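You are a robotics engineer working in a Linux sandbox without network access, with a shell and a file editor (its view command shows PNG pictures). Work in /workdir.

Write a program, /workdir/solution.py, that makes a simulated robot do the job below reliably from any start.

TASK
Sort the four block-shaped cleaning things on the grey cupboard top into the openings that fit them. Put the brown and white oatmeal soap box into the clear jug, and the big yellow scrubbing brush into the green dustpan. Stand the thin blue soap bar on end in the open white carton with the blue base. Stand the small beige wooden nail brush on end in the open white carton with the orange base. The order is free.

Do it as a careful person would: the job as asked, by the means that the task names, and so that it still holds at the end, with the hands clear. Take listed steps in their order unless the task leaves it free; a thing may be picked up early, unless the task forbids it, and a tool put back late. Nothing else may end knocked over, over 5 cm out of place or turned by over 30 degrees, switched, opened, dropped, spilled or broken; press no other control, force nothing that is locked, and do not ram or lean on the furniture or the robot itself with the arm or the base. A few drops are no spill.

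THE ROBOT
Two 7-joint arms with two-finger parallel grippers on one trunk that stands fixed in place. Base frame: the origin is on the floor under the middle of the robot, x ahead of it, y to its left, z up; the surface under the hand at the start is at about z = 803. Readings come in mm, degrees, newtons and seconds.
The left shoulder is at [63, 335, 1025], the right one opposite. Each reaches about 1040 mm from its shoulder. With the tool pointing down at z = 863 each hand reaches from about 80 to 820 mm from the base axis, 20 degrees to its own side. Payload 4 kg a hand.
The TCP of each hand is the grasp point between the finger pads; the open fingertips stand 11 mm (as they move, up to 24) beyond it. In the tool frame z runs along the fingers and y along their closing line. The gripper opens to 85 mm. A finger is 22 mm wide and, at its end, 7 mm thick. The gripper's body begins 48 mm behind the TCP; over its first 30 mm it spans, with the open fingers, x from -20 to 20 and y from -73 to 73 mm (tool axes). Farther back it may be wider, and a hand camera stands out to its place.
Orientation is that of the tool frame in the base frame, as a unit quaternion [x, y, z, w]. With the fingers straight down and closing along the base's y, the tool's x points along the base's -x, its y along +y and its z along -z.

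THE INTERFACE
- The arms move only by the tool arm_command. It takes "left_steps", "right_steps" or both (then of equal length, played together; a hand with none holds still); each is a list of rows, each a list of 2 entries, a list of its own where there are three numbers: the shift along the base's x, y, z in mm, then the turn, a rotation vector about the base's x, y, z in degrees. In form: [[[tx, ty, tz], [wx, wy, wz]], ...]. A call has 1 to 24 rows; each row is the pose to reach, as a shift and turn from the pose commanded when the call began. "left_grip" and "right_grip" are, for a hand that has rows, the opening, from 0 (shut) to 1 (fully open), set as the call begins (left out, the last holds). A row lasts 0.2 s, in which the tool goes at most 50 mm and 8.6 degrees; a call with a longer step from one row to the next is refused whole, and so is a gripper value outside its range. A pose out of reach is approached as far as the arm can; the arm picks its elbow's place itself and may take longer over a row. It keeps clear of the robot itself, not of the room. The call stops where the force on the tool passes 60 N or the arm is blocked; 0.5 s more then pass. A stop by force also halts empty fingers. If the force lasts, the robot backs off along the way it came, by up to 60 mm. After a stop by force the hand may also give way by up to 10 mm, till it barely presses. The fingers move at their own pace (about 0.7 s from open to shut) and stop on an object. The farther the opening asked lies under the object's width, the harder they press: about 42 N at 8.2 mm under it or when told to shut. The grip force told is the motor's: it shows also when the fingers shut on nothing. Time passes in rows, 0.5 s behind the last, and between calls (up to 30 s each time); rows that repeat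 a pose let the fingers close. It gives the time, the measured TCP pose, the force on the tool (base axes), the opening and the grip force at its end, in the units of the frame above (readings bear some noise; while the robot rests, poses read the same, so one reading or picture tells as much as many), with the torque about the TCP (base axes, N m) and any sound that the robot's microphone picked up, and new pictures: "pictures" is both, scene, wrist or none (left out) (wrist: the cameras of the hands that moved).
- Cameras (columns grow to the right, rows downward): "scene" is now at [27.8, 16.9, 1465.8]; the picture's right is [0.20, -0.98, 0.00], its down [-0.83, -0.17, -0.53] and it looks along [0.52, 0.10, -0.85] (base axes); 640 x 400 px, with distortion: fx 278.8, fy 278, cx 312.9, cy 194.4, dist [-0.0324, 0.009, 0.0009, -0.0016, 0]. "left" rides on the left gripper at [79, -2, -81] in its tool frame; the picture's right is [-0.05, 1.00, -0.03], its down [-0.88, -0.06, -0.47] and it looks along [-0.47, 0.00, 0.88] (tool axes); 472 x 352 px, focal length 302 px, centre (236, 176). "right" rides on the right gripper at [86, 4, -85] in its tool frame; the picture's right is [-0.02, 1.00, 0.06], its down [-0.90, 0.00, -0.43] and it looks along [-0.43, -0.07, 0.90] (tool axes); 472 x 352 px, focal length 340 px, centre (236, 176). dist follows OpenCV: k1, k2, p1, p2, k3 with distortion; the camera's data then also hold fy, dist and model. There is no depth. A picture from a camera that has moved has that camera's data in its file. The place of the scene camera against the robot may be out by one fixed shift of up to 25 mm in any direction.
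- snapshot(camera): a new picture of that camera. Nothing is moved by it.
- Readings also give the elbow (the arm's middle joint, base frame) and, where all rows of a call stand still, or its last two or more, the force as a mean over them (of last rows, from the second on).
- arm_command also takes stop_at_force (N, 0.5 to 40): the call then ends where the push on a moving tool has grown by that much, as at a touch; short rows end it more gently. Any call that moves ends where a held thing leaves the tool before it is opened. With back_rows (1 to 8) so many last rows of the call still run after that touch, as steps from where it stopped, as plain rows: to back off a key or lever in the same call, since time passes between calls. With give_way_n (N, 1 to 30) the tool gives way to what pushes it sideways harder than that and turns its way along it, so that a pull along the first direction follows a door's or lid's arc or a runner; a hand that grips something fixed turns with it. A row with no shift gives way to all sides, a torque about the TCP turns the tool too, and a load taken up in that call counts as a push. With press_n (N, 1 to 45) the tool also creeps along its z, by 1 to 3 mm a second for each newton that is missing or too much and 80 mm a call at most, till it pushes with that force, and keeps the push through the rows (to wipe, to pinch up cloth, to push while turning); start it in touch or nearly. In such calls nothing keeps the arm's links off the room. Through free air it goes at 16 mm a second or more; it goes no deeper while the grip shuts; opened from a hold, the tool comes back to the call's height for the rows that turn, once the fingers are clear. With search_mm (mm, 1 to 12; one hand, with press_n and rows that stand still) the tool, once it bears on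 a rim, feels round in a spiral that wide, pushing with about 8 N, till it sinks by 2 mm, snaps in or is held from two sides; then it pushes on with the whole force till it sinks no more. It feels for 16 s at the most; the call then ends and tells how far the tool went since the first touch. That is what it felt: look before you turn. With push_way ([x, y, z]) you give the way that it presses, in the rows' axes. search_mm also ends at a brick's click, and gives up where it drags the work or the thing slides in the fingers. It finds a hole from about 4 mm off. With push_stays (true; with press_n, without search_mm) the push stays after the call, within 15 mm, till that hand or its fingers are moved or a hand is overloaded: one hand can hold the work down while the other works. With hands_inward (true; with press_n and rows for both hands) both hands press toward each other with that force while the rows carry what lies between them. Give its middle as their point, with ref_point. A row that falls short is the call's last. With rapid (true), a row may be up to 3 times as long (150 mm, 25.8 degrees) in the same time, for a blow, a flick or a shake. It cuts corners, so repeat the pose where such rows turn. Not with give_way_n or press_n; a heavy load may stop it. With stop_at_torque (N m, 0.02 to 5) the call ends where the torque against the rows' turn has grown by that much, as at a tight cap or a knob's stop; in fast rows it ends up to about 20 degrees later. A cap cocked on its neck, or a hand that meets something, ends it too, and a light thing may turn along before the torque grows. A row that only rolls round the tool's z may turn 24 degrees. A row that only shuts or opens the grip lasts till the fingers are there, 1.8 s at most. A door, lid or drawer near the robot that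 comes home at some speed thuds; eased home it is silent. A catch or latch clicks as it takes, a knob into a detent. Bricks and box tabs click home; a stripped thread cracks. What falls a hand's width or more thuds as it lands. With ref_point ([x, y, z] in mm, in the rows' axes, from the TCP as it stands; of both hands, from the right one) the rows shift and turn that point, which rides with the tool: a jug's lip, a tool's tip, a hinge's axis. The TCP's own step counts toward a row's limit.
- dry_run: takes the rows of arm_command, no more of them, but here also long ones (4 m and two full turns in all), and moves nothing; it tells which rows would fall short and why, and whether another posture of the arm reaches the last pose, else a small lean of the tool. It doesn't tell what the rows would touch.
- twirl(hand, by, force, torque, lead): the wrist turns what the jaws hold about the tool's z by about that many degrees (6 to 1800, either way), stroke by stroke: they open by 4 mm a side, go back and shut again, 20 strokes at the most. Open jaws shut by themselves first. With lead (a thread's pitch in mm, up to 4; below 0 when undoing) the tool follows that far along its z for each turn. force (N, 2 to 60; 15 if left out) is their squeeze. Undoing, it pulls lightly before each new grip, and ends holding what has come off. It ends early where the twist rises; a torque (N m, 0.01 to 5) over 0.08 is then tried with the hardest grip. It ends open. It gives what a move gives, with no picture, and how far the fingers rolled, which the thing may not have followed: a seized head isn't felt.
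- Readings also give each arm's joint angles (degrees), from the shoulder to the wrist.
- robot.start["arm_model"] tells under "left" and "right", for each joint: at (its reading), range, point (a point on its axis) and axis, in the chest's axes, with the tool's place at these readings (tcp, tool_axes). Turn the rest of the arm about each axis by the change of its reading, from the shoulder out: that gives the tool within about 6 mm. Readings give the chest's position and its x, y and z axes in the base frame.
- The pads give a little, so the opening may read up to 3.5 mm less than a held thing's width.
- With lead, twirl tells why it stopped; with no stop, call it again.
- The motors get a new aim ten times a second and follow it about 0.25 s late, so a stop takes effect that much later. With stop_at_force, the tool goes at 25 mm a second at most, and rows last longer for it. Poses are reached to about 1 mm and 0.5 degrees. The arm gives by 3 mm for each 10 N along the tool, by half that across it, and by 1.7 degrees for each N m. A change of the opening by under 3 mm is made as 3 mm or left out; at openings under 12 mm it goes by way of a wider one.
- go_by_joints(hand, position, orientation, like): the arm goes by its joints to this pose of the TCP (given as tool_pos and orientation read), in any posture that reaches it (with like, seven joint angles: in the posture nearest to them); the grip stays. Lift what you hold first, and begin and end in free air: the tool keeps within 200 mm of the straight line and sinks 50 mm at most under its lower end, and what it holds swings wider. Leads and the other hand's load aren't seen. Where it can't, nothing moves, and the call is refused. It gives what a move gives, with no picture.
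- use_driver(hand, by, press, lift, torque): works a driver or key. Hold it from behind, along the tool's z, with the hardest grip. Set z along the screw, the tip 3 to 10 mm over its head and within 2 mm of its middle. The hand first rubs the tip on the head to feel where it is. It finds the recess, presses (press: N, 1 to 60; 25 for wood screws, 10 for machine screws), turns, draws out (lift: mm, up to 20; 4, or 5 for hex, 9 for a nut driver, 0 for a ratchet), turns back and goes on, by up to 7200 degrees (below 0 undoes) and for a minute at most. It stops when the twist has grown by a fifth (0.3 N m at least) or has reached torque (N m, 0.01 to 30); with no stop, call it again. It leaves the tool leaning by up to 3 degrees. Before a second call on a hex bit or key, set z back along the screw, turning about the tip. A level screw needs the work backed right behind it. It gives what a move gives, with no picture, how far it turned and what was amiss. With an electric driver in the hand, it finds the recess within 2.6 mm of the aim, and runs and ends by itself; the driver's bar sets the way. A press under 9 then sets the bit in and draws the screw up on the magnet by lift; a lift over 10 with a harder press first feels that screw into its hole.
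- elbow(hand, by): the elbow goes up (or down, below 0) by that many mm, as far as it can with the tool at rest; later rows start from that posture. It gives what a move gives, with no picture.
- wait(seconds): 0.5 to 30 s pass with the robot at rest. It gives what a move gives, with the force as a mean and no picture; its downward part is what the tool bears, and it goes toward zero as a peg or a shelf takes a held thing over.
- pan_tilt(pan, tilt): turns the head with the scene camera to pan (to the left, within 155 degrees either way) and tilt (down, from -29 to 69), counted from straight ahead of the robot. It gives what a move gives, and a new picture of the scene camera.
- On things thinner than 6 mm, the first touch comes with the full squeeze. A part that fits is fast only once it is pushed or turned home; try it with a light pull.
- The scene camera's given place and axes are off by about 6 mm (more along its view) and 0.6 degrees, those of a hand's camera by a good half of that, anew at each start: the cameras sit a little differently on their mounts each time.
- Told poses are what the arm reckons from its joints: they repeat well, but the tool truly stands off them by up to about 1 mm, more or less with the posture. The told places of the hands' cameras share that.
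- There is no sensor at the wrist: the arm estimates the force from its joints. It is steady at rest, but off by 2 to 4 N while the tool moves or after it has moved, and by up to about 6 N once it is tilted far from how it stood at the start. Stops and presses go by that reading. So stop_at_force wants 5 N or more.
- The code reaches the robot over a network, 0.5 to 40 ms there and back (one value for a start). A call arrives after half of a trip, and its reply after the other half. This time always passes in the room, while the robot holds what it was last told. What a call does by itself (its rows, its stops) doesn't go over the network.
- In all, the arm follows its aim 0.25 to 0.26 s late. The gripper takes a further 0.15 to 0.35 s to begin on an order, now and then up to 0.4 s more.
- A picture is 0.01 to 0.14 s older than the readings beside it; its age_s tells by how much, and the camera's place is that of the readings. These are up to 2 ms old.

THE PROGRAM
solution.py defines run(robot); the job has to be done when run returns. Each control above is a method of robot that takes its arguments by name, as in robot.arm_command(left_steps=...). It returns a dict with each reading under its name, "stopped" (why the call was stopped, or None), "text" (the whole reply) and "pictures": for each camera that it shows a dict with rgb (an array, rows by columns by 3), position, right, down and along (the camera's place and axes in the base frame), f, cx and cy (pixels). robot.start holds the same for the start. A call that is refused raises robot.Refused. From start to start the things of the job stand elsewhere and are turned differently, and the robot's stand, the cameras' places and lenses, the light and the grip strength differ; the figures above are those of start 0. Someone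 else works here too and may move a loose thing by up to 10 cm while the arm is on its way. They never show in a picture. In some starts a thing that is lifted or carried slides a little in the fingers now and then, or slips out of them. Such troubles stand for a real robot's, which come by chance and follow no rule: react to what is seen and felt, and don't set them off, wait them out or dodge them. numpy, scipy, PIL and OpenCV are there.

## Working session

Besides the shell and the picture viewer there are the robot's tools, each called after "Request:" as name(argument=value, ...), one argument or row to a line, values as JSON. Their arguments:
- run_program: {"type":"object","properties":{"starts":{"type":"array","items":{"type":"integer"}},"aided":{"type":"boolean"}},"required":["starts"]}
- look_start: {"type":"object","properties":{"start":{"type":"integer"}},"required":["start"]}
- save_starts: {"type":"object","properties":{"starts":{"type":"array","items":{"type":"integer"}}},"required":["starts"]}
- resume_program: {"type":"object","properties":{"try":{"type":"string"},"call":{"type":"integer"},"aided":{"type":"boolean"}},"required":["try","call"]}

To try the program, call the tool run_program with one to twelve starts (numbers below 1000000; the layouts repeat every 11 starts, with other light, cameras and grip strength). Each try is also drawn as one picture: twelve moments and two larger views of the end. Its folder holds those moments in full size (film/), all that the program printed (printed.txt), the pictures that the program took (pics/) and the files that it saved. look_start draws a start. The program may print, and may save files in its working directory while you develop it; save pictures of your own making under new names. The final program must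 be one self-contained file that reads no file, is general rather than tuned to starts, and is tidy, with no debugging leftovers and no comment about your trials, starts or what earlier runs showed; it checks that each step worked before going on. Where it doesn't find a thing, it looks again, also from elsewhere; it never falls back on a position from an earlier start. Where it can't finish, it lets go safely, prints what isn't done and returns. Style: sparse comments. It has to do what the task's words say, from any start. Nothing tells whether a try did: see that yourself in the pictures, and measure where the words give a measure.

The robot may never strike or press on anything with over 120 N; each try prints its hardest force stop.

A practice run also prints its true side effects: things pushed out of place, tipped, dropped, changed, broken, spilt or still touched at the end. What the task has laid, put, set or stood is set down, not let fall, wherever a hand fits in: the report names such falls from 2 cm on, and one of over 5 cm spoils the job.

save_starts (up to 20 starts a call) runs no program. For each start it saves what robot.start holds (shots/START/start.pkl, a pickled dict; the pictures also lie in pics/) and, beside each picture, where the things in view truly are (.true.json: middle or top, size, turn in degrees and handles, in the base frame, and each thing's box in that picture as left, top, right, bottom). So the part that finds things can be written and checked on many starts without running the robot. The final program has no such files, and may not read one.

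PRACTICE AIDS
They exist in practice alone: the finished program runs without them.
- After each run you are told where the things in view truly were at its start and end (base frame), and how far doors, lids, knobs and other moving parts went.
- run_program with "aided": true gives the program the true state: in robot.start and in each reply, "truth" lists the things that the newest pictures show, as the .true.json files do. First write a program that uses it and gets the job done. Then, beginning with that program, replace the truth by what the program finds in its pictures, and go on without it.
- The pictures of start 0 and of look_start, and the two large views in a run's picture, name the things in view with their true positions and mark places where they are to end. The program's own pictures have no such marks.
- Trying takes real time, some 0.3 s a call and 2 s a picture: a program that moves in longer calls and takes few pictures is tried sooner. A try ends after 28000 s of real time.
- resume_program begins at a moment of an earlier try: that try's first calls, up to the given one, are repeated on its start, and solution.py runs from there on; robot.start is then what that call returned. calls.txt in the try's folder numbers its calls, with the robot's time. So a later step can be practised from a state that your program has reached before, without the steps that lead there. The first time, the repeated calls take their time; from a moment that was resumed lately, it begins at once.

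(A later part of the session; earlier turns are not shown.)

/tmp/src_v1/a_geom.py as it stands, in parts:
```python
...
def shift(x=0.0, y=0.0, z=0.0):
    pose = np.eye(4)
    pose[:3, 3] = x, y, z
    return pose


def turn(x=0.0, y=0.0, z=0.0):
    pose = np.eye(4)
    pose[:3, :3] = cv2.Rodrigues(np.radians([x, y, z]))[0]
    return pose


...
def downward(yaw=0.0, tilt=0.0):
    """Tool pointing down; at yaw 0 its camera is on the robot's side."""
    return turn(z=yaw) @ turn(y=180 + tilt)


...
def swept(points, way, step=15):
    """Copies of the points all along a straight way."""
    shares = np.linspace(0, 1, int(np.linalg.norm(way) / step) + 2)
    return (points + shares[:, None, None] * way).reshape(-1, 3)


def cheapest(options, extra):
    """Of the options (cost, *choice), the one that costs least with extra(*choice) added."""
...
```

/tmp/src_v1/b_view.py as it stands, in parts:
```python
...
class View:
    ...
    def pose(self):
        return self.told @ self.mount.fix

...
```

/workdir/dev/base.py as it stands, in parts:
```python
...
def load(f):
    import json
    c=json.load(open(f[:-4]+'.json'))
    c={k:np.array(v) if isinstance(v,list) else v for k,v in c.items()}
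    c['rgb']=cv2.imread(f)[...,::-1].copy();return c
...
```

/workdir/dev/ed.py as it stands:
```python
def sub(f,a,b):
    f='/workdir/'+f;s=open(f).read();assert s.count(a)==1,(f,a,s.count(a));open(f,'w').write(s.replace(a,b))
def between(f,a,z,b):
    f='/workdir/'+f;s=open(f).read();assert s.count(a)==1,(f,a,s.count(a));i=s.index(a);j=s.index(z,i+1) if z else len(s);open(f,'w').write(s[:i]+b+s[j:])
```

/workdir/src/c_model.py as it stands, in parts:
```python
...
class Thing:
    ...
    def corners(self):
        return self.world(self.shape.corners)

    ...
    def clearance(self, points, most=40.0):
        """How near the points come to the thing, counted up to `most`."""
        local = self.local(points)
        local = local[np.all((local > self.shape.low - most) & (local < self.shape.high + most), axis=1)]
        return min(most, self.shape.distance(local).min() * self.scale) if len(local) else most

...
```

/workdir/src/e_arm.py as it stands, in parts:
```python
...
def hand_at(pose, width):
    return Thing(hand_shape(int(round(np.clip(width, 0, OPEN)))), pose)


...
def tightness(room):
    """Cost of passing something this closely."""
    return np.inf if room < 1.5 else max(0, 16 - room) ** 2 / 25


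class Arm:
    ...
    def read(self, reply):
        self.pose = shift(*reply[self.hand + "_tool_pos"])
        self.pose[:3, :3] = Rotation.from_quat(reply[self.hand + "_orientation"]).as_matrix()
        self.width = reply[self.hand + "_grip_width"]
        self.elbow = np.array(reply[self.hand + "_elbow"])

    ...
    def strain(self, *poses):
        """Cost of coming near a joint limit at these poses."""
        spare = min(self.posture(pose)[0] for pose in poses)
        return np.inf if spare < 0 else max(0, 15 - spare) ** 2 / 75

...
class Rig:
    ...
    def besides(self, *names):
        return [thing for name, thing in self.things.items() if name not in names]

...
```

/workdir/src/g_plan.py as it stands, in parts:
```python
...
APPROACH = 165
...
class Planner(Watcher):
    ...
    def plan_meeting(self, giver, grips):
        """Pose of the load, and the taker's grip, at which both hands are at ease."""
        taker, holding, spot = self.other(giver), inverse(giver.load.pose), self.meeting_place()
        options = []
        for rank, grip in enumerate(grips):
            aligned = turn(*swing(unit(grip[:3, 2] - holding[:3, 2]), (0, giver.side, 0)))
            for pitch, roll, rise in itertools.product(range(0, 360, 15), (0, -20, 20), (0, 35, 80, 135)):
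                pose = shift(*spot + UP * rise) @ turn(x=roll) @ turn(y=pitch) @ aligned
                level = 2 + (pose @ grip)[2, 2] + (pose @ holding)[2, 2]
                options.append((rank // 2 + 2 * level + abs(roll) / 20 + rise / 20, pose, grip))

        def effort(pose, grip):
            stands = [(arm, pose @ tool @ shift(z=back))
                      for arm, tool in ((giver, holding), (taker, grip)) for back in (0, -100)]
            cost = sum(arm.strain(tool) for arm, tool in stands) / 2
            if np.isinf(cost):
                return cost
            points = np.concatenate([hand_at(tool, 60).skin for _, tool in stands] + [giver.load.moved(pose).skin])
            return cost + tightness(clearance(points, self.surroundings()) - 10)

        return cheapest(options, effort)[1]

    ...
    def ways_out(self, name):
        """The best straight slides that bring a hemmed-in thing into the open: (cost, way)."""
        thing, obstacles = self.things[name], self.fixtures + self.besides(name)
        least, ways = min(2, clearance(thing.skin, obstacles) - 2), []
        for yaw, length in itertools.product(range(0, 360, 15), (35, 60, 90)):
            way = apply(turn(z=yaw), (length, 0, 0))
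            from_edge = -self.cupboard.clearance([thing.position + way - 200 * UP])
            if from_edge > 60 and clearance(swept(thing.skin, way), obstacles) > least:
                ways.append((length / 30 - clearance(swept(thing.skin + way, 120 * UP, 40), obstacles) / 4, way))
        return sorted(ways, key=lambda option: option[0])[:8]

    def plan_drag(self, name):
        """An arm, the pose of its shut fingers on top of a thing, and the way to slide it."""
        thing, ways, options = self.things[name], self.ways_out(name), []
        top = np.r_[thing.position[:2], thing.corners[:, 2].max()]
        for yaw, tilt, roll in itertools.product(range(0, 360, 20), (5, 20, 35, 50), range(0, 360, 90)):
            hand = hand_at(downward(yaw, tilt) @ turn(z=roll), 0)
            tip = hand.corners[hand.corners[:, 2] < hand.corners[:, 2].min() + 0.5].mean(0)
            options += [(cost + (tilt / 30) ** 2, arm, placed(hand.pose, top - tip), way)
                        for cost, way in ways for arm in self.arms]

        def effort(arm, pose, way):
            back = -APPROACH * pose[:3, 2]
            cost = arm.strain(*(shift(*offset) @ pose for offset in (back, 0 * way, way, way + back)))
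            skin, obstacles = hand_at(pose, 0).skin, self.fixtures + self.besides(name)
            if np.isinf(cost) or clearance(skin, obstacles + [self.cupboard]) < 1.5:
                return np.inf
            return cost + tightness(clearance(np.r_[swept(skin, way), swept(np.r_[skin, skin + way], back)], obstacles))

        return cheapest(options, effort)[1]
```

View /workdir/v/m.png

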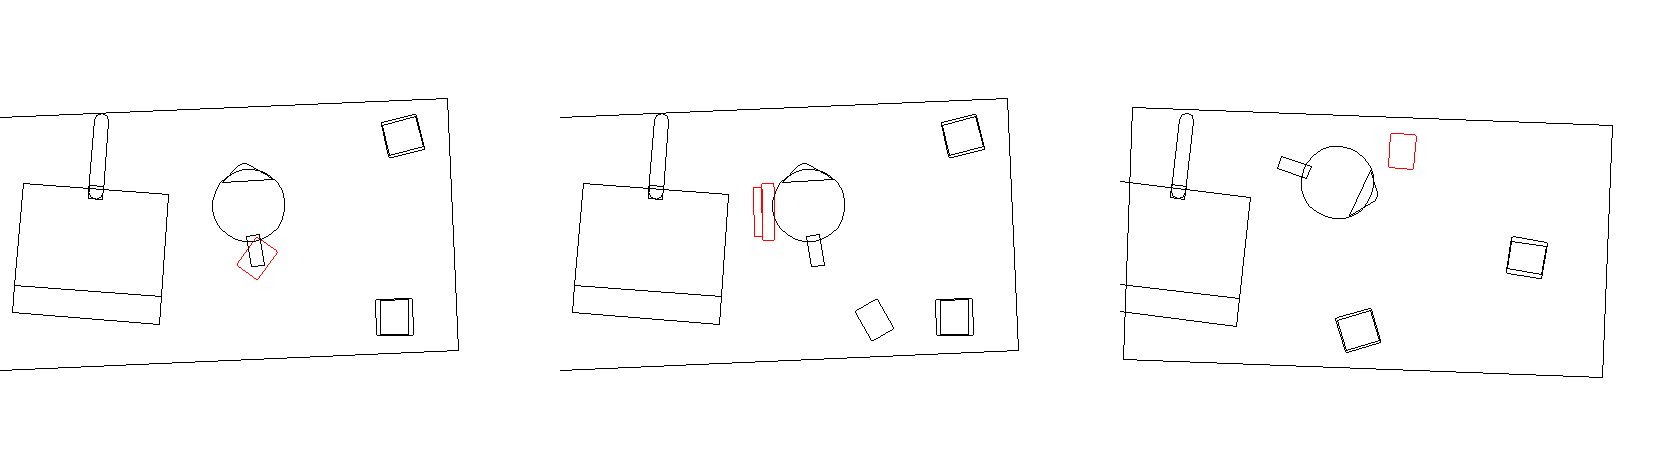

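```bash
cd /workdir && export OMP_NUM_THREADS=1 OPENBLAS_NUM_THREADS=1; cat > /tmp/e.py <<'E'
exec(open('/workdir/dev/ed.py').read())
M,P,J='src/c_model.py','src/g_plan.py','src/h_job.py'
sub(P,'(35, 60, 90)','(45, 75, 105, 135)')
between(P,'''        thing, ways, options = self.things[name], self.ways_out(name), []''','''        return cheapest(options, effort)[1]''','''        thing, obstacles = self.things[name], self.fixtures + self.besides(name)
        ways, options = self.ways_out(name), []
        for yaw, tilt, roll, share in itertools.product(range(0, 360, 20), (5, 20, 35, 50), (0, 90, 180, 270), (0, 0.55)):
            hand = hand_at(downward(yaw, tilt) @ turn(z=roll), 0)
            tip = hand.corners[hand.corners[:, 2] < hand.corners[:, 2].min() + 0.5].mean(0)
            spot = thing.position + share * (thing.corners[np.argmin(thing.corners @ hand.pose[:3, 2])] - thing.position)
            hand.pose[:3, 3] = np.r_[spot[:2], thing.corners[:, 2].max()] - tip
            if clearance(hand.skin, obstacles + [self.cupboard]) > 1.5:
                options += [(cost + (tilt / 30) ** 2 + 8 * share, arm, hand.pose, way)
                            for cost, way in ways for arm in self.arms]

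        def effort(arm, pose, way):
            back, skin = -APPROACH * pose[:3, 2], hand_at(pose, 0).skin
            cost = arm.strain(*(shift(*offset) @ pose for offset in (back, 0 * way, way, way + back)))
            if np.isinf(cost):
                return cost
            return cost + tightness(clearance(np.r_[swept(skin, way), swept(np.r_[skin, skin + way], back)], obstacles))

''')
E
python /tmp/e.py; python build.py log; python dev/fuzz.py "[12,22,89]" | grep -v sliding
```

```text
12 long 13s rest1 nopick5s DRAG135t35 nail:l ln0 M[-35 180  close1 >r ln-28 c
22 long 10s rest0 nopick3s DRAG45t35 blue:l ln- M[-35 -90  >r ln-0 c4
89 blue soap bar rest0 [-53. -72.] (5, 'jug') there is no room for the fingers around it 3s nopick3s
ok 2
```

Request:
resume_program(
  try="019_start49",
  call=266,
  aided=true,
)

```text
start 49: the program ran to its end; ended at 1766 s after 647 calls; force stops 0; side effects: none; picture: runs/020_start49/film.png
truly, at the start (base frame, mm): blue soap bar middle [413.0, -257.0, 805.0], turned -128.0 degrees; light bulb box middle [486.0, -173.0, 860.0], turned -158.0 degrees; nail brush middle [350.0, 14.0, 818.0], turned 70.0 degrees; light bulb box middle [621.0, -215.0, 860.0], turned 6.0 degrees; soap box middle [451.0, -9.0, 818.0], turned 37.0 degrees; measuring jug middle [577.0, 64.0, 873.0], turned 90.0 degrees; scrubbing brush middle [354.0, 108.0, 843.0], turned -169.0 degrees; dustpan middle [476.0, 289.0, 832.0], turned -176.0 degrees
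truly, at the end (base frame, mm): light bulb box middle [481.0, -172.0, 860.0], turned -166.0 degrees; light bulb box middle [623.0, -211.0, 860.0], turned 6.0 degrees; soap box middle [581.0, 52.0, 851.0], turned 68.0 degrees; measuring jug middle [577.0, 66.0, 873.0], turned 89.0 degrees; scrubbing brush middle [435.0, 287.0, 846.0], turned -85.0 degrees; dustpan middle [476.0, 289.0, 832.0], turned -176.0 degrees
truly, parts that move: right cupboard door turns from 0 (shut) to 108 (open) degrees: 0 at the start, 0 to 0 on the way, 0 at the end
blue soap bar: sliding it into the open
The scrubbing brush is in the dustpan.
The soap box is in the jug.
NOT DONE: the nail brush is not in the orange carton.
The blue soap bar is in the blue carton.
```

```bash
cd /workdir && t=$(grep " drag " runs/020_start49/log.txt | awk '{print $1}'); ./lg 020_start49 $t $(echo "$t+36" | python -c "print(eval(input()))") a | sed -E 's/ q \[[^]]*\]//' | cut -c1-220; grep -E "plan_pick|FINAL|TROUBLE" runs/020_start49/log.txt | cut -c1-150; cat > /tmp/q.py <<'E'
import pickle,sys
S=pickle.load(open(f'runs/{sys.argv[1]}/shots.pkl','rb'));last=None
for p in S:
    c=[(t['centre'],t['yaw'],t['tilt']) for t in p['truth'] or [] if t['name']==sys.argv[2]]
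    if c and c!=last:print(p['t'],c);last=c
E
python /tmp/q.py 020_start49 "blue soap bar" | head -3
```

```text
 734.6 recheck dustpan v42 err[-0.5 0.3 0.5] tilt 0/0 dustpa 0.67 n502 d1.2 | jug 0.46 n137 d0.6
 734.6 recheck scrubbing brush v42 err[-1.2 0. 0. ] tilt 0/0 scrubb 0.86 n200 d0.8 | dustpa 0.67 n502 d0.1
 734.6 check_stowed left scrubbing brush FINAL [40.6 -0.9 45.5] tilt 0
 734.6 set_down nail brush
 734.6 plan_pick blue soap bar None
 734.6 drag blue soap bar right 
 743.0 . arm_c l 18 {} [ 300. 560. 1180.] w 85.0 F [-0. 1. 0.] 
 744.8 . arm_c r 1 {'right_grip': 0.0} [ 300. -560. 1180.] w 0.0 F [ 1. -1. -0.] 
 748.3 . arm_c r 15 {} [ 540. -303. 968.] w 0.0 F [-3. -0. 2.] 
 749.3 recheck blue soap bar v44 err[-1.2 -0.1 0. ] tilt 180/0 blue s 0.77 n66 d1.1 | blue c 0.69 n220 d0.9 | orange 0.63 n210 d1.4 | jug 0.49 n262 d0.5
 754.8 . arm_c r 24 {'saf': 8} [ 552. -238. 875.] w 0.0 F [-2. 1. 2.] 
 757.5 . arm_c r 11 {'saf': 8} [ 556. -210. 835.] w 0.0 F [-3. 2. 1.] 
 762.0 . arm_c r 20 {'press_n': 9} [ 520. -274. 832.] w 0.0 F [-2. 6. 7.] 
 765.6 . arm_c r 15 {} [ 502. -370. 965.] w 0.0 F [-4. 4. -0.] 
 765.6 survey blue soap bar
 767.5 . arm_c r 2 {'saf': 15} [ 485. -385. 982.] w 0.0 F [-3. 1. 2.] 
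 770.4 . arm_c r 12 {} [ 299. -560. 1180.] w 0.0 F [-1. -0. 1.] 
 677.4 plan_pick scrubbing brush left lean/roll [0. 0.] at [-5.   0.  39.1] w 44 cost 0.0
 734.6 check_stowed left scrubbing brush FINAL [40.6 -0.9 45.5] tilt 0
 734.6 plan_pick blue soap bar None
 821.0 plan_pick blue soap bar right lean/roll [0. 0.] at [10.   0.  18.6] w 61 cost 3.5
 923.6 check_stowed left blue soap bar FINAL [ 1.4 -0.6 32.5] tilt 90
0 [([558.0, -202.0, 805.0], 4.0, 180)]
868.5 [([426.0, 3.0, 914.0], -97.0, 134)]
888.8 [([430.0, 0.0, 911.0], -69.0, 45)]
```

Request:
resume_program(
  try="018_start41",
  call=54,
  aided=true,
)

```text
start 41: the program ran to its end; ended at 738 s after 361 calls; force stops 0; side effects: none; picture: runs/021_start41/film.png
truly, at the start (base frame, mm): blue soap bar middle [408.0, -201.0, 801.0], turned -151.0 degrees; light bulb box middle [638.0, -149.0, 855.0], turned 55.0 degrees; nail brush middle [673.0, -56.0, 813.0], turned 123.0 degrees; light bulb box middle [509.0, -21.0, 855.0], turned -66.0 degrees; soap box middle [381.0, -28.0, 813.0], turned -31.0 degrees; measuring jug middle [573.0, 137.0, 869.0], turned 26.0 degrees; scrubbing brush middle [383.0, 236.0, 838.0], turned 179.0 degrees; dustpan middle [492.0, 417.0, 828.0], turned -168.0 degrees
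truly, at the end (base frame, mm): light bulb box middle [638.0, -150.0, 855.0], turned 53.0 degrees; nail brush middle [506.0, -8.0, 847.0], turned -67.0 degrees; light bulb box middle [505.0, -12.0, 855.0], turned -66.0 degrees; soap box middle [562.0, 131.0, 846.0], turned 24.0 degrees; measuring jug middle [573.0, 137.0, 869.0], turned 26.0 degrees; scrubbing brush middle [462.0, 414.0, 826.0], turned -79.0 degrees; dustpan middle [492.0, 418.0, 828.0], turned -169.0 degrees
truly, parts that move: left cupboard door turns from 0 (shut) to 108 (open) degrees: 0 at the start, 0 to 0 on the way, 0 at the end; right cupboard door turns from 0 (shut) to 108 (open) degrees: 0 at the start, 0 to 0 on the way, 0 at the end
scrubbing brush: the scrubbing brush does not show where it was
blue soap bar: the blue soap bar does not show where it was
The scrubbing brush is in the dustpan.
The soap box is in the jug.
The nail brush is in the orange carton.
The blue soap bar is in the blue carton.
```

Request:
resume_program(
  try="019_start43",
  call=54,
  aided=true,
)

```text
start 43: the program ran to its end; ended at 1615 s after 761 calls; force stops 0; side effects: none; picture: runs/022_start43/film.png
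truly, at the start (base frame, mm): blue soap bar middle [498.0, -265.0, 798.0], turned 4.0 degrees; light bulb box middle [506.0, -174.0, 852.0], turned 80.0 degrees; nail brush middle [500.0, -80.0, 810.0], turned 152.0 degrees; light bulb box middle [378.0, -169.0, 852.0], turned -88.0 degrees; soap box middle [456.0, 52.0, 810.0], turned 11.0 degrees; measuring jug middle [650.0, 59.0, 866.0], turned 74.0 degrees; scrubbing brush middle [423.0, 132.0, 835.0], turned -172.0 degrees; dustpan middle [562.0, 279.0, 825.0], turned 166.0 degrees
truly, at the end (base frame, mm): light bulb box middle [505.0, -175.0, 852.0], turned 82.0 degrees; light bulb box middle [378.0, -169.0, 852.0], turned -88.0 degrees; soap box middle [654.0, 46.0, 843.0], turned 35.0 degrees; measuring jug middle [648.0, 61.0, 866.0], turned 72.0 degrees; scrubbing brush middle [519.0, 287.0, 823.0], turned -101.0 degrees; dustpan middle [562.0, 278.0, 825.0], turned 166.0 degrees
truly, parts that move: left cupboard door turns from 0 (shut) to 108 (open) degrees: 0 at the start, 0 to 0 on the way, 0 at the end; right cupboard door turns from 0 (shut) to 108 (open) degrees: 0 at the start, 0 to 0 on the way, 0 at the end
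scrubbing brush: the scrubbing brush does not show where it was
nail brush: the left hand does not get to its place
survey: the left hand does not get to its place
survey: the left hand does not get to its place
survey: the left hand does not get to its place
survey: the left hand has lost what it held
survey: the left hand does not get to its place
The scrubbing brush is in the dustpan.
The soap box is in the jug.
NOT DONE: the nail brush is not in the orange carton.
The blue soap bar is in the blue carton.
```

```bash
cd /workdir && ./sm 021; ./sm 022; for d in 021_start41 022_start43; do t=$(grep -m1 "plan_pick scrub" runs/$d/log.txt | awk '{print $1}'); ./lg $d $t $(python -c "print($t+45)") a | sed -E 's/ q \[[^]]*\]//' | cut -c1-150; done
```

```text
== 021_start41 soap [ 2.3 -0.3 50.5] 90;nail [ 1.6 8.3 51.5] 90;blue [-2.8 0.2 32.5] 90;
 198.3 measure left v18-19 moved 14.6 score 0.49 at [ -5.3 -33.2 19.9] err[-1.6 -0.3 2.5] tilt 70/75
 216.3 TROUBLE in check_stowed left scrubbing brush the scrubbing brush does not show where it was
 325.3 measure right v37-39 moved 19.6 score 0.45 at [ 1.9 0.4 21. ] err[-0.4 -1.2 -0.1] tilt 47/48
 346.0 measure left v40-42 moved 7.1 score 0.51 at [ 3.2 -0.9 51.8] err[ 1.1 -0.6 0.1] tilt 134/134
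 455.2 measure right v56-58 moved 7.5 score 0.81 at [ 3.3 0.1 48.8] err[ 0.3 -0. 0.4] tilt 135/135
 509.3 TROUBLE in pick blue soap bar left the blue soap bar does not show where it was
 647.1 measure right v87-89 moved 6.5 score 0.63 at [17.1 0.3 34.8] err[ 0.5 1.1 -0.8] tilt 135/137
== 022_start43 soap [ 4.5 -8.5 50.7] 90;blue [-1.9 -0.7 32.7] 90;
 209.4 measure left v18-19 moved 13.3 score 0.49 at [23.2 36. 9.4] err[ 0.9 2.1 -0. ] tilt 71/73
 227.8 TROUBLE in check_stowed left scrubbing brush the scrubbing brush does not show where it was
 463.5 measure left v56-58 moved 7.8 score 0.66 at [-4.4 0.9 52.8] err[-1.1 1.2 2.4] tilt 135/135
 479.1 TROUBLE in stow left nail brush the left hand does not get to its place
 503.8 TROUBLE in survey nail brush orange carton the left hand does not get to its place
 520.7 TROUBLE in survey nail brush orange carton the left hand does not get to its place
 537.1 TROUBLE in survey nail brush orange carton the left hand does not get to its place
 544.8 TROUBLE in survey nail brush orange carton the left hand has lost what it held
 561.8 TROUBLE in survey nail brush orange carton the left hand does not get to its place
 153.1 . arm_c r 19 {} [ 300. -560. 1179.] w 85.2 F [1. 2. 1.] 
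 153.1 take_stock v3-13 dustpa 0.67 [492. 419. 796.] | scrubb 0.57 [384. 171. 824.] tilt105 | blue c 0.65 [ 639. -149. 796.] | orange 0.64 [510. -20. 
 153.1 plan_pick scrubbing brush left lean/roll [ 0. -24.] at [ -5. -10.6 35.7] w 41 cost 0.0
 153.1 pick scrubbing brush left 
 175.0 . arm_c l 1 {'left_grip': 0.48} [ 300. 560. 1180.] w 41.6 F [-1. 3. 1.] 
 179.6 . arm_c l 19 {} [365. 68. 976.] w 41.6 F [-0. 2. 1.] 
 180.6 recheck scrubbing brush v14 err[-1.6 -0.2 2.4] tilt 106/105 scrubb 0.56 n325 d2.9 | orange 0.28 n9 d0.2 | soap b 0.59 n179 d1.6 | jug 0.58 n45 
 185.7 . arm_c l 22 {'saf': 8} [372. 110. 880.] w 41.6 F [2. 0. 2.] 
 186.7 recheck scrubbing brush v16 err[-1.6 0.1 2.4] tilt 106/105 scrubb 0.52 n344 d0.4 | orange 0.10 n2 d0.1 | soap b 0.61 n71 d1.0 | jug 0.51 n15 d0
 190.1 . arm_c l 14 {'saf': 8} [377. 133. 827.] w 41.6 F [-1. -1. 7.] 
 191.4 . arm_c l 1 {'left_grip': 0.11} [378. 134. 825.] w 18.0 F [1. 0. 2.] 
 193.3 . arm_c l 7 {} [371. 107. 889.] w 18.0 F [-0. 2. 0.] 
 193.3 stow left scrubbing brush 
 197.3 . arm_c l 17 {} [480. 421. 963.] w 18.0 F [ 2. 1. -1.] 
 158.0 . arm_c r 17 {} [ 299. -560. 1180.] w 85.0 F [2. 1. 1.] 
 158.0 take_stock v3-13 dustpa 0.51 [564. 278. 792.] | scrubb 0.50 [434. 290. 825.] tilt102 | blue c 0.58 [ 505. -174. 792.] | orange 0.65 [ 378. -169
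 158.0 plan_pick scrubbing brush left lean/roll [-16.5 21.3] at [21.6 9.5 35.5] w 41 cost 3.8
 158.0 pick scrubbing brush left 
 189.5 . arm_c l 1 {'left_grip': 0.48} [ 300. 560. 1179.] w 41.0 F [-1. -1. -2.] 
 192.5 . arm_c l 12 {} [397. 382. 975.] w 41.0 F [0. 0. 0.] 
 193.5 recheck scrubbing brush v14 err[ 0.5 -0.8 -1. ] tilt 104/102 scrubb 0.51 n310 d1.8 | dustpa 0.77 n229 d1.2 | soap b 0.72 n196 d0.9
 198.8 . arm_c l 23 {'saf': 8} [394. 333. 882.] w 41.0 F [ 1. -1. -0.] 
 199.8 recheck scrubbing brush v16 err[ 1.2 -1.2 -1. ] tilt 104/102 scrubb 0.41 n327 d1.4 | dustpa 0.77 n145 d0.8 | soap b 0.72 n162 d0.9
```

```bash
cd /workdir && awk '$1>=455 && $1<=590' runs/022_start43/log.txt | sed -E 's/  */ /g' | cut -c1-330 | awk 'NR<16{print;next}{print substr($0,1,125)}' | head -52
```

```text
 457.4 . arm_c l 24 {} [461. 85. 950.] w 34.3 F [-1. 0. -0.] q [148 -34 134 112 -33 41 17] 
 458.5 . arm_c l 3 {} [461. 86. 910.] w 33.9 F [ 0. 0. -0.] q [149 -40 134 114 -32 34 20] 
 460.1 . arm_c r 5 {} [450. -49. 976.] w 54.2 F [1. 2. 0.] q [ -5 25 -19 109 -50 49 -67] 
 461.4 . arm_c r 1 {'right_grip': 1.0} [450. -49. 976.] w 85.0 F [0. 1. 0.] q [ -5 25 -20 110 -51 49 -67] 
 463.5 measure left v56-58 moved 7.8 score 0.66 at [-4.4 0.9 52.8] err[-1.1 1.2 2.4] tilt 135/135
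 463.5 stow left nail brush 
 471.1 . arm_c r 21 {} [ 300. -560. 1180.] w 85.0 F [1. 1. 1.] q [-42 3 2 79 0 98 84] 
 474.9 . arm_c l 24 {} [ 411. -66. 1022.] w 33.9 F [-1. -0. -2.] q [175 -49 91 87 47 73 23] 
 475.9 . elbow l 0 {'by': 107.28} [ 410. -66. 1022.] w 33.9 F [-0. -0. -2.] q [175 -47 94 87 44 71 25] 
 476.6 . arm_c l 14 {} [ 410. -66. 1022.] w 33.9 F [-0. -0. -2.] q [175 -47 94 87 44 71 25] 
 477.4 . elbow l 0 {'by': 95.24} [ 410. -66. 1022.] w 33.9 F [-0. -0. -2.] q [175 -47 94 87 44 71 25] 
 478.2 . arm_c l 14 {} [ 411. -66. 1024.] w 33.9 F [-0. -0. -2.] q [176 -47 94 87 44 71 26] 
 479.1 . elbow l 0 {'by': 95.21} [ 411. -66. 1023.] w 33.9 F [ 0. -0. -1.] q [175 -46 95 87 42 70 26] 
 479.1 TROUBLE in stow left nail brush the left hand does not get to its place
 479.1 survey nail brush orange carton
 486.6 . arm_c l 7 {'stop_at_force': 15} [ 445. 98. 1053.] w 33.9 F [ 1. -1. -3.] q [153 -39 92 89 34 79 20] 
 489.3 . arm_c l 11 {} [ 502. 372. 1102.] w 33.9 F [ 1. -0. -2.] q [129 -35 99 76 34 96 16] 
 491.8 . elbow l 0 {'by': 52.28} [ 502. 372. 1102.] w 33.9 F [ 1. -2. -1.] q [153 -19 153 75 9 88 40] 
 496.6 . arm_c l 16 {} [ 474. 116. 1127.] w 33.9 F [-0. -0. -3.] q [172 -25 117 74 32 92 104] 
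 499.6 . arm_c l 10 {} [ 526. 133. 1111.] w 33.9 F [ 0. -1. -2.] q [175 -50 86 61 64 117 59] 
 500.7 . elbow l 0 {'by': 98.38} [ 526. 133. 1111.] w 33.9 F [ 0. -1. -2.] q [175 -45 96 61 56 112 63] 
 501.4 . arm_c l 5 {} [ 529. 135. 1111.] w 33.9 F [ 0. -1. -2.] q [176 -46 97 60 57 112 61] 
 502.2 . elbow l 0 {'by': 72.07} [ 529. 135. 1112.] w 33.9 F [ 0. -1. -2.] q [175 -45 97 60 57 112 61] 
 502.9 . arm_c l 5 {} [ 531. 136. 1110.] w 33.9 F [ 0. -1. -2.] q [176 -46 98 59 57 112 60] 
 503.8 . elbow l 0 {'by': 70.87} [ 531. 136. 1111.] w 33.9 F [ 0. -0. -2.] q [176 -46 98 59 57 112 60] 
 503.8 TROUBLE in survey nail brush orange carton the left hand does not get to its place
 503.8 survey nail brush orange carton
 506.5 . arm_c l 11 {} [ 502. 372. 1102.] w 33.9 F [ 1. -1. -2.] q [130 -34 101 76 34 96 17] 
 508.8 . elbow l 0 {'by': 49.13} [ 502. 372. 1103.] w 33.9 F [ 1. -2. -2.] q [148 -20 145 76 12 88 38] 
 513.5 . arm_c l 16 {} [ 476. 117. 1126.] w 33.9 F [ 1. 0. -2.] q [170 -26 114 74 33 92 103] 
 516.5 . arm_c l 10 {} [ 525. 133. 1112.] w 33.9 F [ 0. -0. -2.] q [175 -50 86 61 64 118 58] 
 517.6 . elbow l 0 {'by': 98.73} [ 525. 133. 1112.] w 33.9 F [ 1. -0. -2.] q [175 -45 96 61 57 112 62] 
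 518.4 . arm_c l 5 {} [ 528. 135. 1111.] w 33.9 F [ 0. -1. -2.] q [175 -46 97 60 57 112 61] 
 519.1 . elbow l 0 {'by': 72.87} [ 528. 135. 1112.] w 33.9 F [ 1. -1. -2.] q [175 -46 97 60 57 112 61] 
 519.9 . arm_c l 5 {} [ 530. 136. 1111.] w 33.9 F [ 0. -1. -2.] q [176 -46 97 60 57 113 60] 
 520.7 . elbow l 0 {'by': 72.4} [ 530. 137. 1111.] w 33.9 F [ 0. -1. -2.] q [176 -46 97 60 57 113 60] 
 520.7 TROUBLE in survey nail brush orange carton the left hand does not get to its place
 520.7 survey nail brush orange carton
 523.4 . arm_c l 11 {} [ 503. 372. 1102.] w 33.9 F [ 1. -2. -1.] q [130 -34 100 76 34 96 17] 
 525.7 . elbow l 0 {'by': 49.98} [ 503. 372. 1102.] w 33.9 F [ 0. -1. -2.] q [149 -20 146 76 11 88 38] 
 530.5 . arm_c l 16 {} [ 476. 116. 1127.] w 33.9 F [ 0. -1. -2.] q [171 -26 114 74 34 93 103] 
 533.1 . arm_c l 10 {} [ 524. 131. 1114.] w 33.9 F [-0. -1. -3.] q [175 -48 90 61 61 115 62] 
 534.1 . elbow l 0 {'by': 87.92} [ 524. 131. 1114.] w 33.9 F [-0. -1. -3.] q [175 -46 95 61 57 113 64] 
 534.8 . arm_c l 6 {} [ 526. 132. 1114.] w 33.9 F [-0. -0. -3.] q [176 -46 95 60 57 113 63] 
 535.6 . elbow l 0 {'by': 74.63} [ 526. 132. 1114.] w 33.9 F [-0. -0. -3.] q [175 -46 95 60 57 113 63] 
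 536.3 . arm_c l 5 {} [ 528. 134. 1113.] w 33.9 F [-0. -1. -3.] q [175 -45 97 60 56 112 62] 
 537.1 . elbow l 0 {'by': 70.33} [ 528. 134. 1113.] w 33.9 F [-0. -1. -3.] q [175 -45 97 60 56 112 62] 
 537.1 TROUBLE in survey nail brush orange carton the left hand does not get to its place
 537.1 survey nail brush orange carton
 540.1 . arm_c l 12 {} [ 502. 372. 1103.] w 33.9 F [-1. 0. -2.] q [130 -33 103 76 32 95 19] 
 542.4 . elbow l 0 {'by': 44.49} [ 502. 372. 1103.] w 33.9 F [ 0. -0. -3.] q [150 -20 147 76 10 88 39] 
 544.8 . arm_c l 16 {} [ 494. 303. 1109.] w 24.2 F [ 0. -2. -1.] q [150 -18 136 79 14 86 57] STOP stopped in row 5 (left hand
```

```bash
cd /workdir && ls && wc -l src/*.py && cat src/e_arm.py
```

```text
build.py
dev
fk
lg
pics
runs
shots
sm
solution.py
src
start0
t1.py
t10.py
t11.py
t12.py
t13.py
t14.py
t15.py
t16.py
t17.py
t18.py
t19.py
t2.py
t20.py
t3.py
t30.py
t31.py
t32.py
t33.py
t34.py
t35.py
t4.py
t5.py
t6.py
t7.py
t7b.py
t8.py
t9.py
v
  121 src/a_geom.py
  186 src/b_view.py
  209 src/c_model.py
  239 src/d_find.py
  268 src/e_arm.py
  176 src/f_watch.py
  238 src/g_plan.py
  229 src/h_job.py
 1666 total


# ---------------------------------------------------------------- the robot

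def fingertip(width):
    """How far the fingertips stand beyond the TCP at this opening."""
    return np.sqrt(57.1 ** 2 - (width / 2 - 5.5) ** 2) - 33.0


def finger_blocks(width):
    """Corners of the convex parts of both fingers, in the tool frame."""
    y, z = width / 2, fingertip(width)
    out, back = min(68, 62.5 + 0.11 * width), -63 - 0.28 * width
    sections = [(11, [(y, z), (y + 7, z), (y + 7, z - 38), (y, z - 38)]),
                (7.5, [(y + 7, z - 5), (y + 11.6, z - 7), (y + 15.7, z - 40), (y + 7, z - 40)]),
                (13.5, [(y + 2, z - 39), (y + 28, z - 45), (y + 31.5, z - 49),
                        (out, back), (out, back - 6), (10, -88)]),
                (19.5, [(y + 2, z - 39), (y + 14, z - 39), (20, -80), (7, -80)])]
    return [np.array([(x, side * v, w) for x in (-half, half) for v, w in corners])
            for side in (-1, 1) for half, corners in sections]


@functools.lru_cache(maxsize=None)
def hand_shape(width):
    """Fingers, body, cameras and wrist."""
    rest = [np.r_[ring(46, 88, 20, -70), circle(44, -95, step=30), circle(44, -260, step=30)],
            grid((-59, -30), (-18, 18), (-132, -83)), grid((62, 108), (-16, 22), (-135, -76)),
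            grid((0, 78), (-48, 48), (-168, -132)), np.r_[circle(70, -255, step=30), circle(70, -350, step=30)]]
    return Shape([(None, points) for points in finger_blocks(width) + rest])


def hand_at(pose, width):
    return Thing(hand_shape(int(round(np.clip(width, 0, OPEN)))), pose)


def span(load):
    """Width of a load between the pads. A load is a thing with its pose in the tool frame."""
    return load.shape.handle[1, np.abs(load.pose[1, :3]).argmax()] * load.scale


def squared(load):
    """The load as the closing pads leave it: flat against them and midway between them."""
    axis = np.abs(load.pose[1, :3]).argmax()
    middle = load.world(load.shape.handle[0])
    square = turn(*swing(load.pose[:3, axis] * np.sign(load.pose[1, axis]), (0, 1, 0)))
    return load.moved(shift(middle[0], 0, middle[2]) @ square @ shift(*-middle) @ load.pose)


def clearance(points, obstacles):
    return min(obstacle.clearance(points) for obstacle in obstacles)


def tightness(room):
    """Cost of passing something this closely."""
    return np.inf if room < 1.5 else max(0, 16 - room) ** 2 / 25


class Arm:
    """One arm: its readings, its load, and where it can reach."""

    def __init__(self, hand, start, picture):
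        self.hand, self.side = hand, SIDE[hand]
        self.load = self.load_view = None
        self.read(start)
        self.lens = inverse(self.pose) @ View(hand, picture, Mount(), ()).told
        model = {key: np.array(value) for key, value in start["arm_model"][hand].items()}
        self.shoulder = start["chest position"] + model["point"][1] @ start["chest axes"]
        self.links = np.linalg.norm(np.diff([*model["point"][1::2], model["tcp"]], axis=0), axis=1)
        x, _, z = model["tool_axes"]
        self.no_roll = angle_about(z, model["axis"][5], x) - np.sign(model["axis"][6] @ z) * model["at"][6]
        self.parking = shift(300, 560 * self.side, 1180) @ downward(140 * self.side)
        self.slanted = turn(x=-45 * self.side) @ downward(180)

    def read(self, reply):
        self.pose = shift(*reply[self.hand + "_tool_pos"])
        self.pose[:3, :3] = Rotation.from_quat(reply[self.hand + "_orientation"]).as_matrix()
        self.width = reply[self.hand + "_grip_width"]
        self.elbow = np.array(reply[self.hand + "_elbow"])

    def is_at(self, pose, within=3):
        return max(gap(self.pose, pose)) < within

    def held(self):
        return self.load.moved(self.pose @ self.load.pose)

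    def skin(self, pose, width):
        """Points on the hand and its load, were it at this pose."""
        return apply(pose, np.concatenate([part.skin for part in (hand_at(np.eye(4), width), self.load) if part]))

    def has_slid(self, view):
        """Whether the load's ends show elsewhere in this picture by the hand's camera than when it was measured."""
        def ends(view):
            load = self.load.moved(view.told @ inverse(self.lens) @ self.load.pose)
            for cue, _, pixels, normals in itertools.islice(outline(view, load, view.map("free")), 1):
                offsets, clarity = edge_offsets(view, cue, pixels, normals, 12)
                clear = [offsets[(side * normals[:, 1] > 0.8) & (clarity > 0.3)] for side in (-1, 1)]
                return [np.median(np.r_[end, 30]) for end in clear]
            return 0

        return not self.load_view or np.abs(np.subtract(ends(view), ends(self.load_view))).max() > 5

    def solids(self):
        wrist = apply(self.pose, (0, 0, -self.links[2]))
        beads = np.r_[np.linspace(self.shoulder, self.elbow, 9), np.linspace(self.elbow, wrist, 7)]
        return hand_at(self.pose, self.width).solids() + [bead + 68 * BALL for bead in beads]

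    def posture(self, pose):
        """With the elbow straight up: the degrees left to the nearest joint limit, and the elbow's height."""
        upper, fore, hand = self.links
        x, z = pose[:3, 0], pose[:3, 2]
        reach = pose[:3, 3] - hand * z - self.shoulder
        bend = np.arccos(np.clip((reach @ reach - upper ** 2 - fore ** 2) / (2 * upper * fore), -1, 1))
        hinge = unit((-reach[1], reach[0], 0))
        forearm = unit(reach * (fore + upper * np.cos(bend)) + np.cross(hinge, reach) * upper * np.sin(bend))
        wrist = swing(forearm, z)
        roll = (angle_about(z, unit(wrist), x) - self.no_roll + 180) % 360 - 180
        spare = min(np.degrees(bend) - 18, 142 - np.degrees(bend), 114 - np.linalg.norm(wrist),
                    np.linalg.norm(wrist) - 8, 165 - abs(angle_about(forearm, hinge, unit(wrist))), 165 - abs(roll))
        return spare, (self.shoulder + reach - fore * forearm)[2]

    def strain(self, *poses):
        """Cost of coming near a joint limit at these poses."""
        spare = min(self.posture(pose)[0] for pose in poses)
        return np.inf if spare < 0 else max(0, 15 - spare) ** 2 / 75

    def vantage(self, orientation, target, distance):
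        """The pose with this orientation from which the hand's camera looks at the target."""
        lens = placed(orientation, 0) @ self.lens
        return placed(orientation, target - apply(lens, unit((0, -0.15, 1)) * distance))


class Rig:
    """Moves the robot among what is known of its surroundings, and takes pictures."""

    DETOURS = ((0, 0, 0), (0, 0, 60), (-80, 0, 20), (0, 0, 140), (-90, 0, 100), (-170, 0, 60))

    def __init__(self, robot):
        self.robot = robot
        self.arms = [Arm(hand, robot.start, robot.start["pictures"].get(hand) or self.picture(hand)) for hand in SIDE]
        self.mounts = {camera: Mount() for camera in (*SIDE, "scene")}
        self.fixtures = [Thing(TRUNK, np.eye(4))]
        self.cupboard = None
        self.things = {}
        self.unsure = True

    def other(self, arm):
        return self.arms[arm is self.arms[0]]

    def besides(self, *names):
        return [thing for name, thing in self.things.items() if name not in names]

    def surroundings(self):
        if not self.cupboard:
            return self.fixtures
        return self.fixtures + self.besides() + [self.cupboard] + [Thing(UNSEEN, self.cupboard.pose)] * self.unsure

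    def call(self, control, **arguments):
        try:
            reply = getattr(self.robot, control)(**arguments)
        except self.robot.Refused as refusal:
            raise Trouble(f"{control} was refused: {refusal}") from refusal
        for arm in self.arms:
            arm.read(reply)
        for arm in self.arms:
            if arm.load and arm.width < span(arm.load) - 6:
                arm.load = None
                raise Trouble(f"the {arm.hand} hand has lost what it held")
        return reply

    def picture(self, camera):
        return self.robot.snapshot(camera=camera)["pictures"][camera]

    def look(self, *arms, scene=True):
        self.call("wait", seconds=0.5)
        hidden = {arm.hand: [apply(arm.pose, points) for points in finger_blocks(arm.width)] + self.other(arm).solids()
                  for arm in arms}
        if scene:
            hidden["scene"] = self.arms[0].solids() + self.arms[1].solids()
        return [View(camera, self.picture(camera), self.mounts[camera], parts) for camera, parts in hidden.items()]

    def play(self, arm, path, **options):
        """Runs through the poses; tells whether that was stopped."""
        start = arm.pose
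        for first in range(0, len(path), 23):
            poses = path[first:first + 23]
            rows = [[(pose[:3, 3] - start[:3, 3]).tolist(), rotvec(pose @ inverse(start)).tolist()] for pose in poses]
            if self.call("arm_command", **{arm.hand + "_steps": rows + rows[-1:]}, **options)["stopped"]:
                return True
            start = poses[-1]
            if not arm.is_at(start):
                break
        return False

    def grip(self, arm, width):
        self.call("arm_command", **{arm.hand + "_steps": [[[0, 0, 0], [0, 0, 0]]],
                                    arm.hand + "_grip": float(np.clip(width / OPEN, 0, 1))})

    def feel(self, arm, goal, force):
        """Goes straight and slowly until the tool touches something; returns the distance left."""
        self.play(arm, line(arm.pose, goal, 5), stop_at_force=force)
        return gap(arm.pose, goal)[0]

    def withdraw(self, arm, way):
        self.play(arm, line(arm.pose, shift(*way) @ arm.pose, 12))

    def route(self, arm, goal):
        """A clear path to the goal, as pairs of a pose and whether it is close to something."""
        other = self.other(arm)
        obstacles = self.surroundings() + [hand_at(other.pose, other.width)] + ([other.held()] if other.load else [])
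        skin = arm.skin(np.eye(4), arm.width)

        def rooms(pose):
            return np.array([obstacle.clearance(apply(pose, skin)) for obstacle in obstacles])

        ends = [(pose, rooms(pose)) for pose in (arm.pose, goal)]
        least = np.minimum(np.min([there for _, there in ends], 0) - 3, 1)
        spare = min(-3, arm.posture(arm.pose)[0] - 3)

        def path(out, into, long_way):
            leave, enter = shift(*out) @ arm.pose, shift(*into) @ goal
            middle = line(leave, enter, long_way=long_way)
            return line(arm.pose, leave) * any(out) + middle + line(enter, goal) * any(into)

        def risk(*detour):
            poses, cost = path(*detour), 0
            if any(arm.posture(pose)[0] < spare for pose in poses):
                return np.inf
            for pose in poses:
                room = rooms(pose)
                if np.any(room < least):
                    return np.inf
                wanted = np.min([there - 1 + 0.12 * sum(gap(pose, end)) for end, there in ends], 0)
                cost += 4 * np.sum(np.maximum(0, np.minimum(wanted, 32 if arm.load else 25) - room) ** 2)
            return cost

        detours = itertools.product(*[(*self.DETOURS, -95 * end[:3, 2]) for end, _ in ends], (False, True))
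        choice = cheapest([(np.abs([out, into]).sum() + 150 * long_way, out, into, long_way)
                           for out, into, long_way in detours], risk)[1]
        if not choice:
            raise Trouble(f"the {arm.hand} hand finds no clear way")
        return [(pose, rooms(pose).min() < 12) for pose in path(*choice)]

    def travel(self, arm, goal, width=None):
        if width is not None and width < arm.width - 2:
            self.grip(arm, width)
        for _ in range(3):
            if arm.is_at(goal):
                break
            for close, steps in itertools.groupby(self.route(arm, goal), lambda step: step[1]):
                path = [pose for pose, _ in steps]
                if self.play(arm, path, **({"stop_at_force": 15} if close else {})):
                    raise Trouble(f"the {arm.hand} hand was stopped on its way")
                if not arm.is_at(path[-1]):
                    break
            droop = arm.posture(arm.pose)[1] - arm.elbow[2]
            if droop > (40 if arm.is_at(goal) else 8):
                self.call("elbow", hand=arm.hand, by=float(droop))
        if not arm.is_at(goal):
            raise Trouble(f"the {arm.hand} hand does not get to its place")
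        if width is not None and width > arm.width + 2:
            self.grip(arm, width)

    def park(self, arm):
        """Takes a hand out of the way; a load stays above the cupboard."""
        if arm.load:
            self.travel(arm, placed(arm.parking, self.cupboard.world((-50, 290 * arm.side, 310))))
        else:
            self.travel(arm, arm.parking, OPEN)
```

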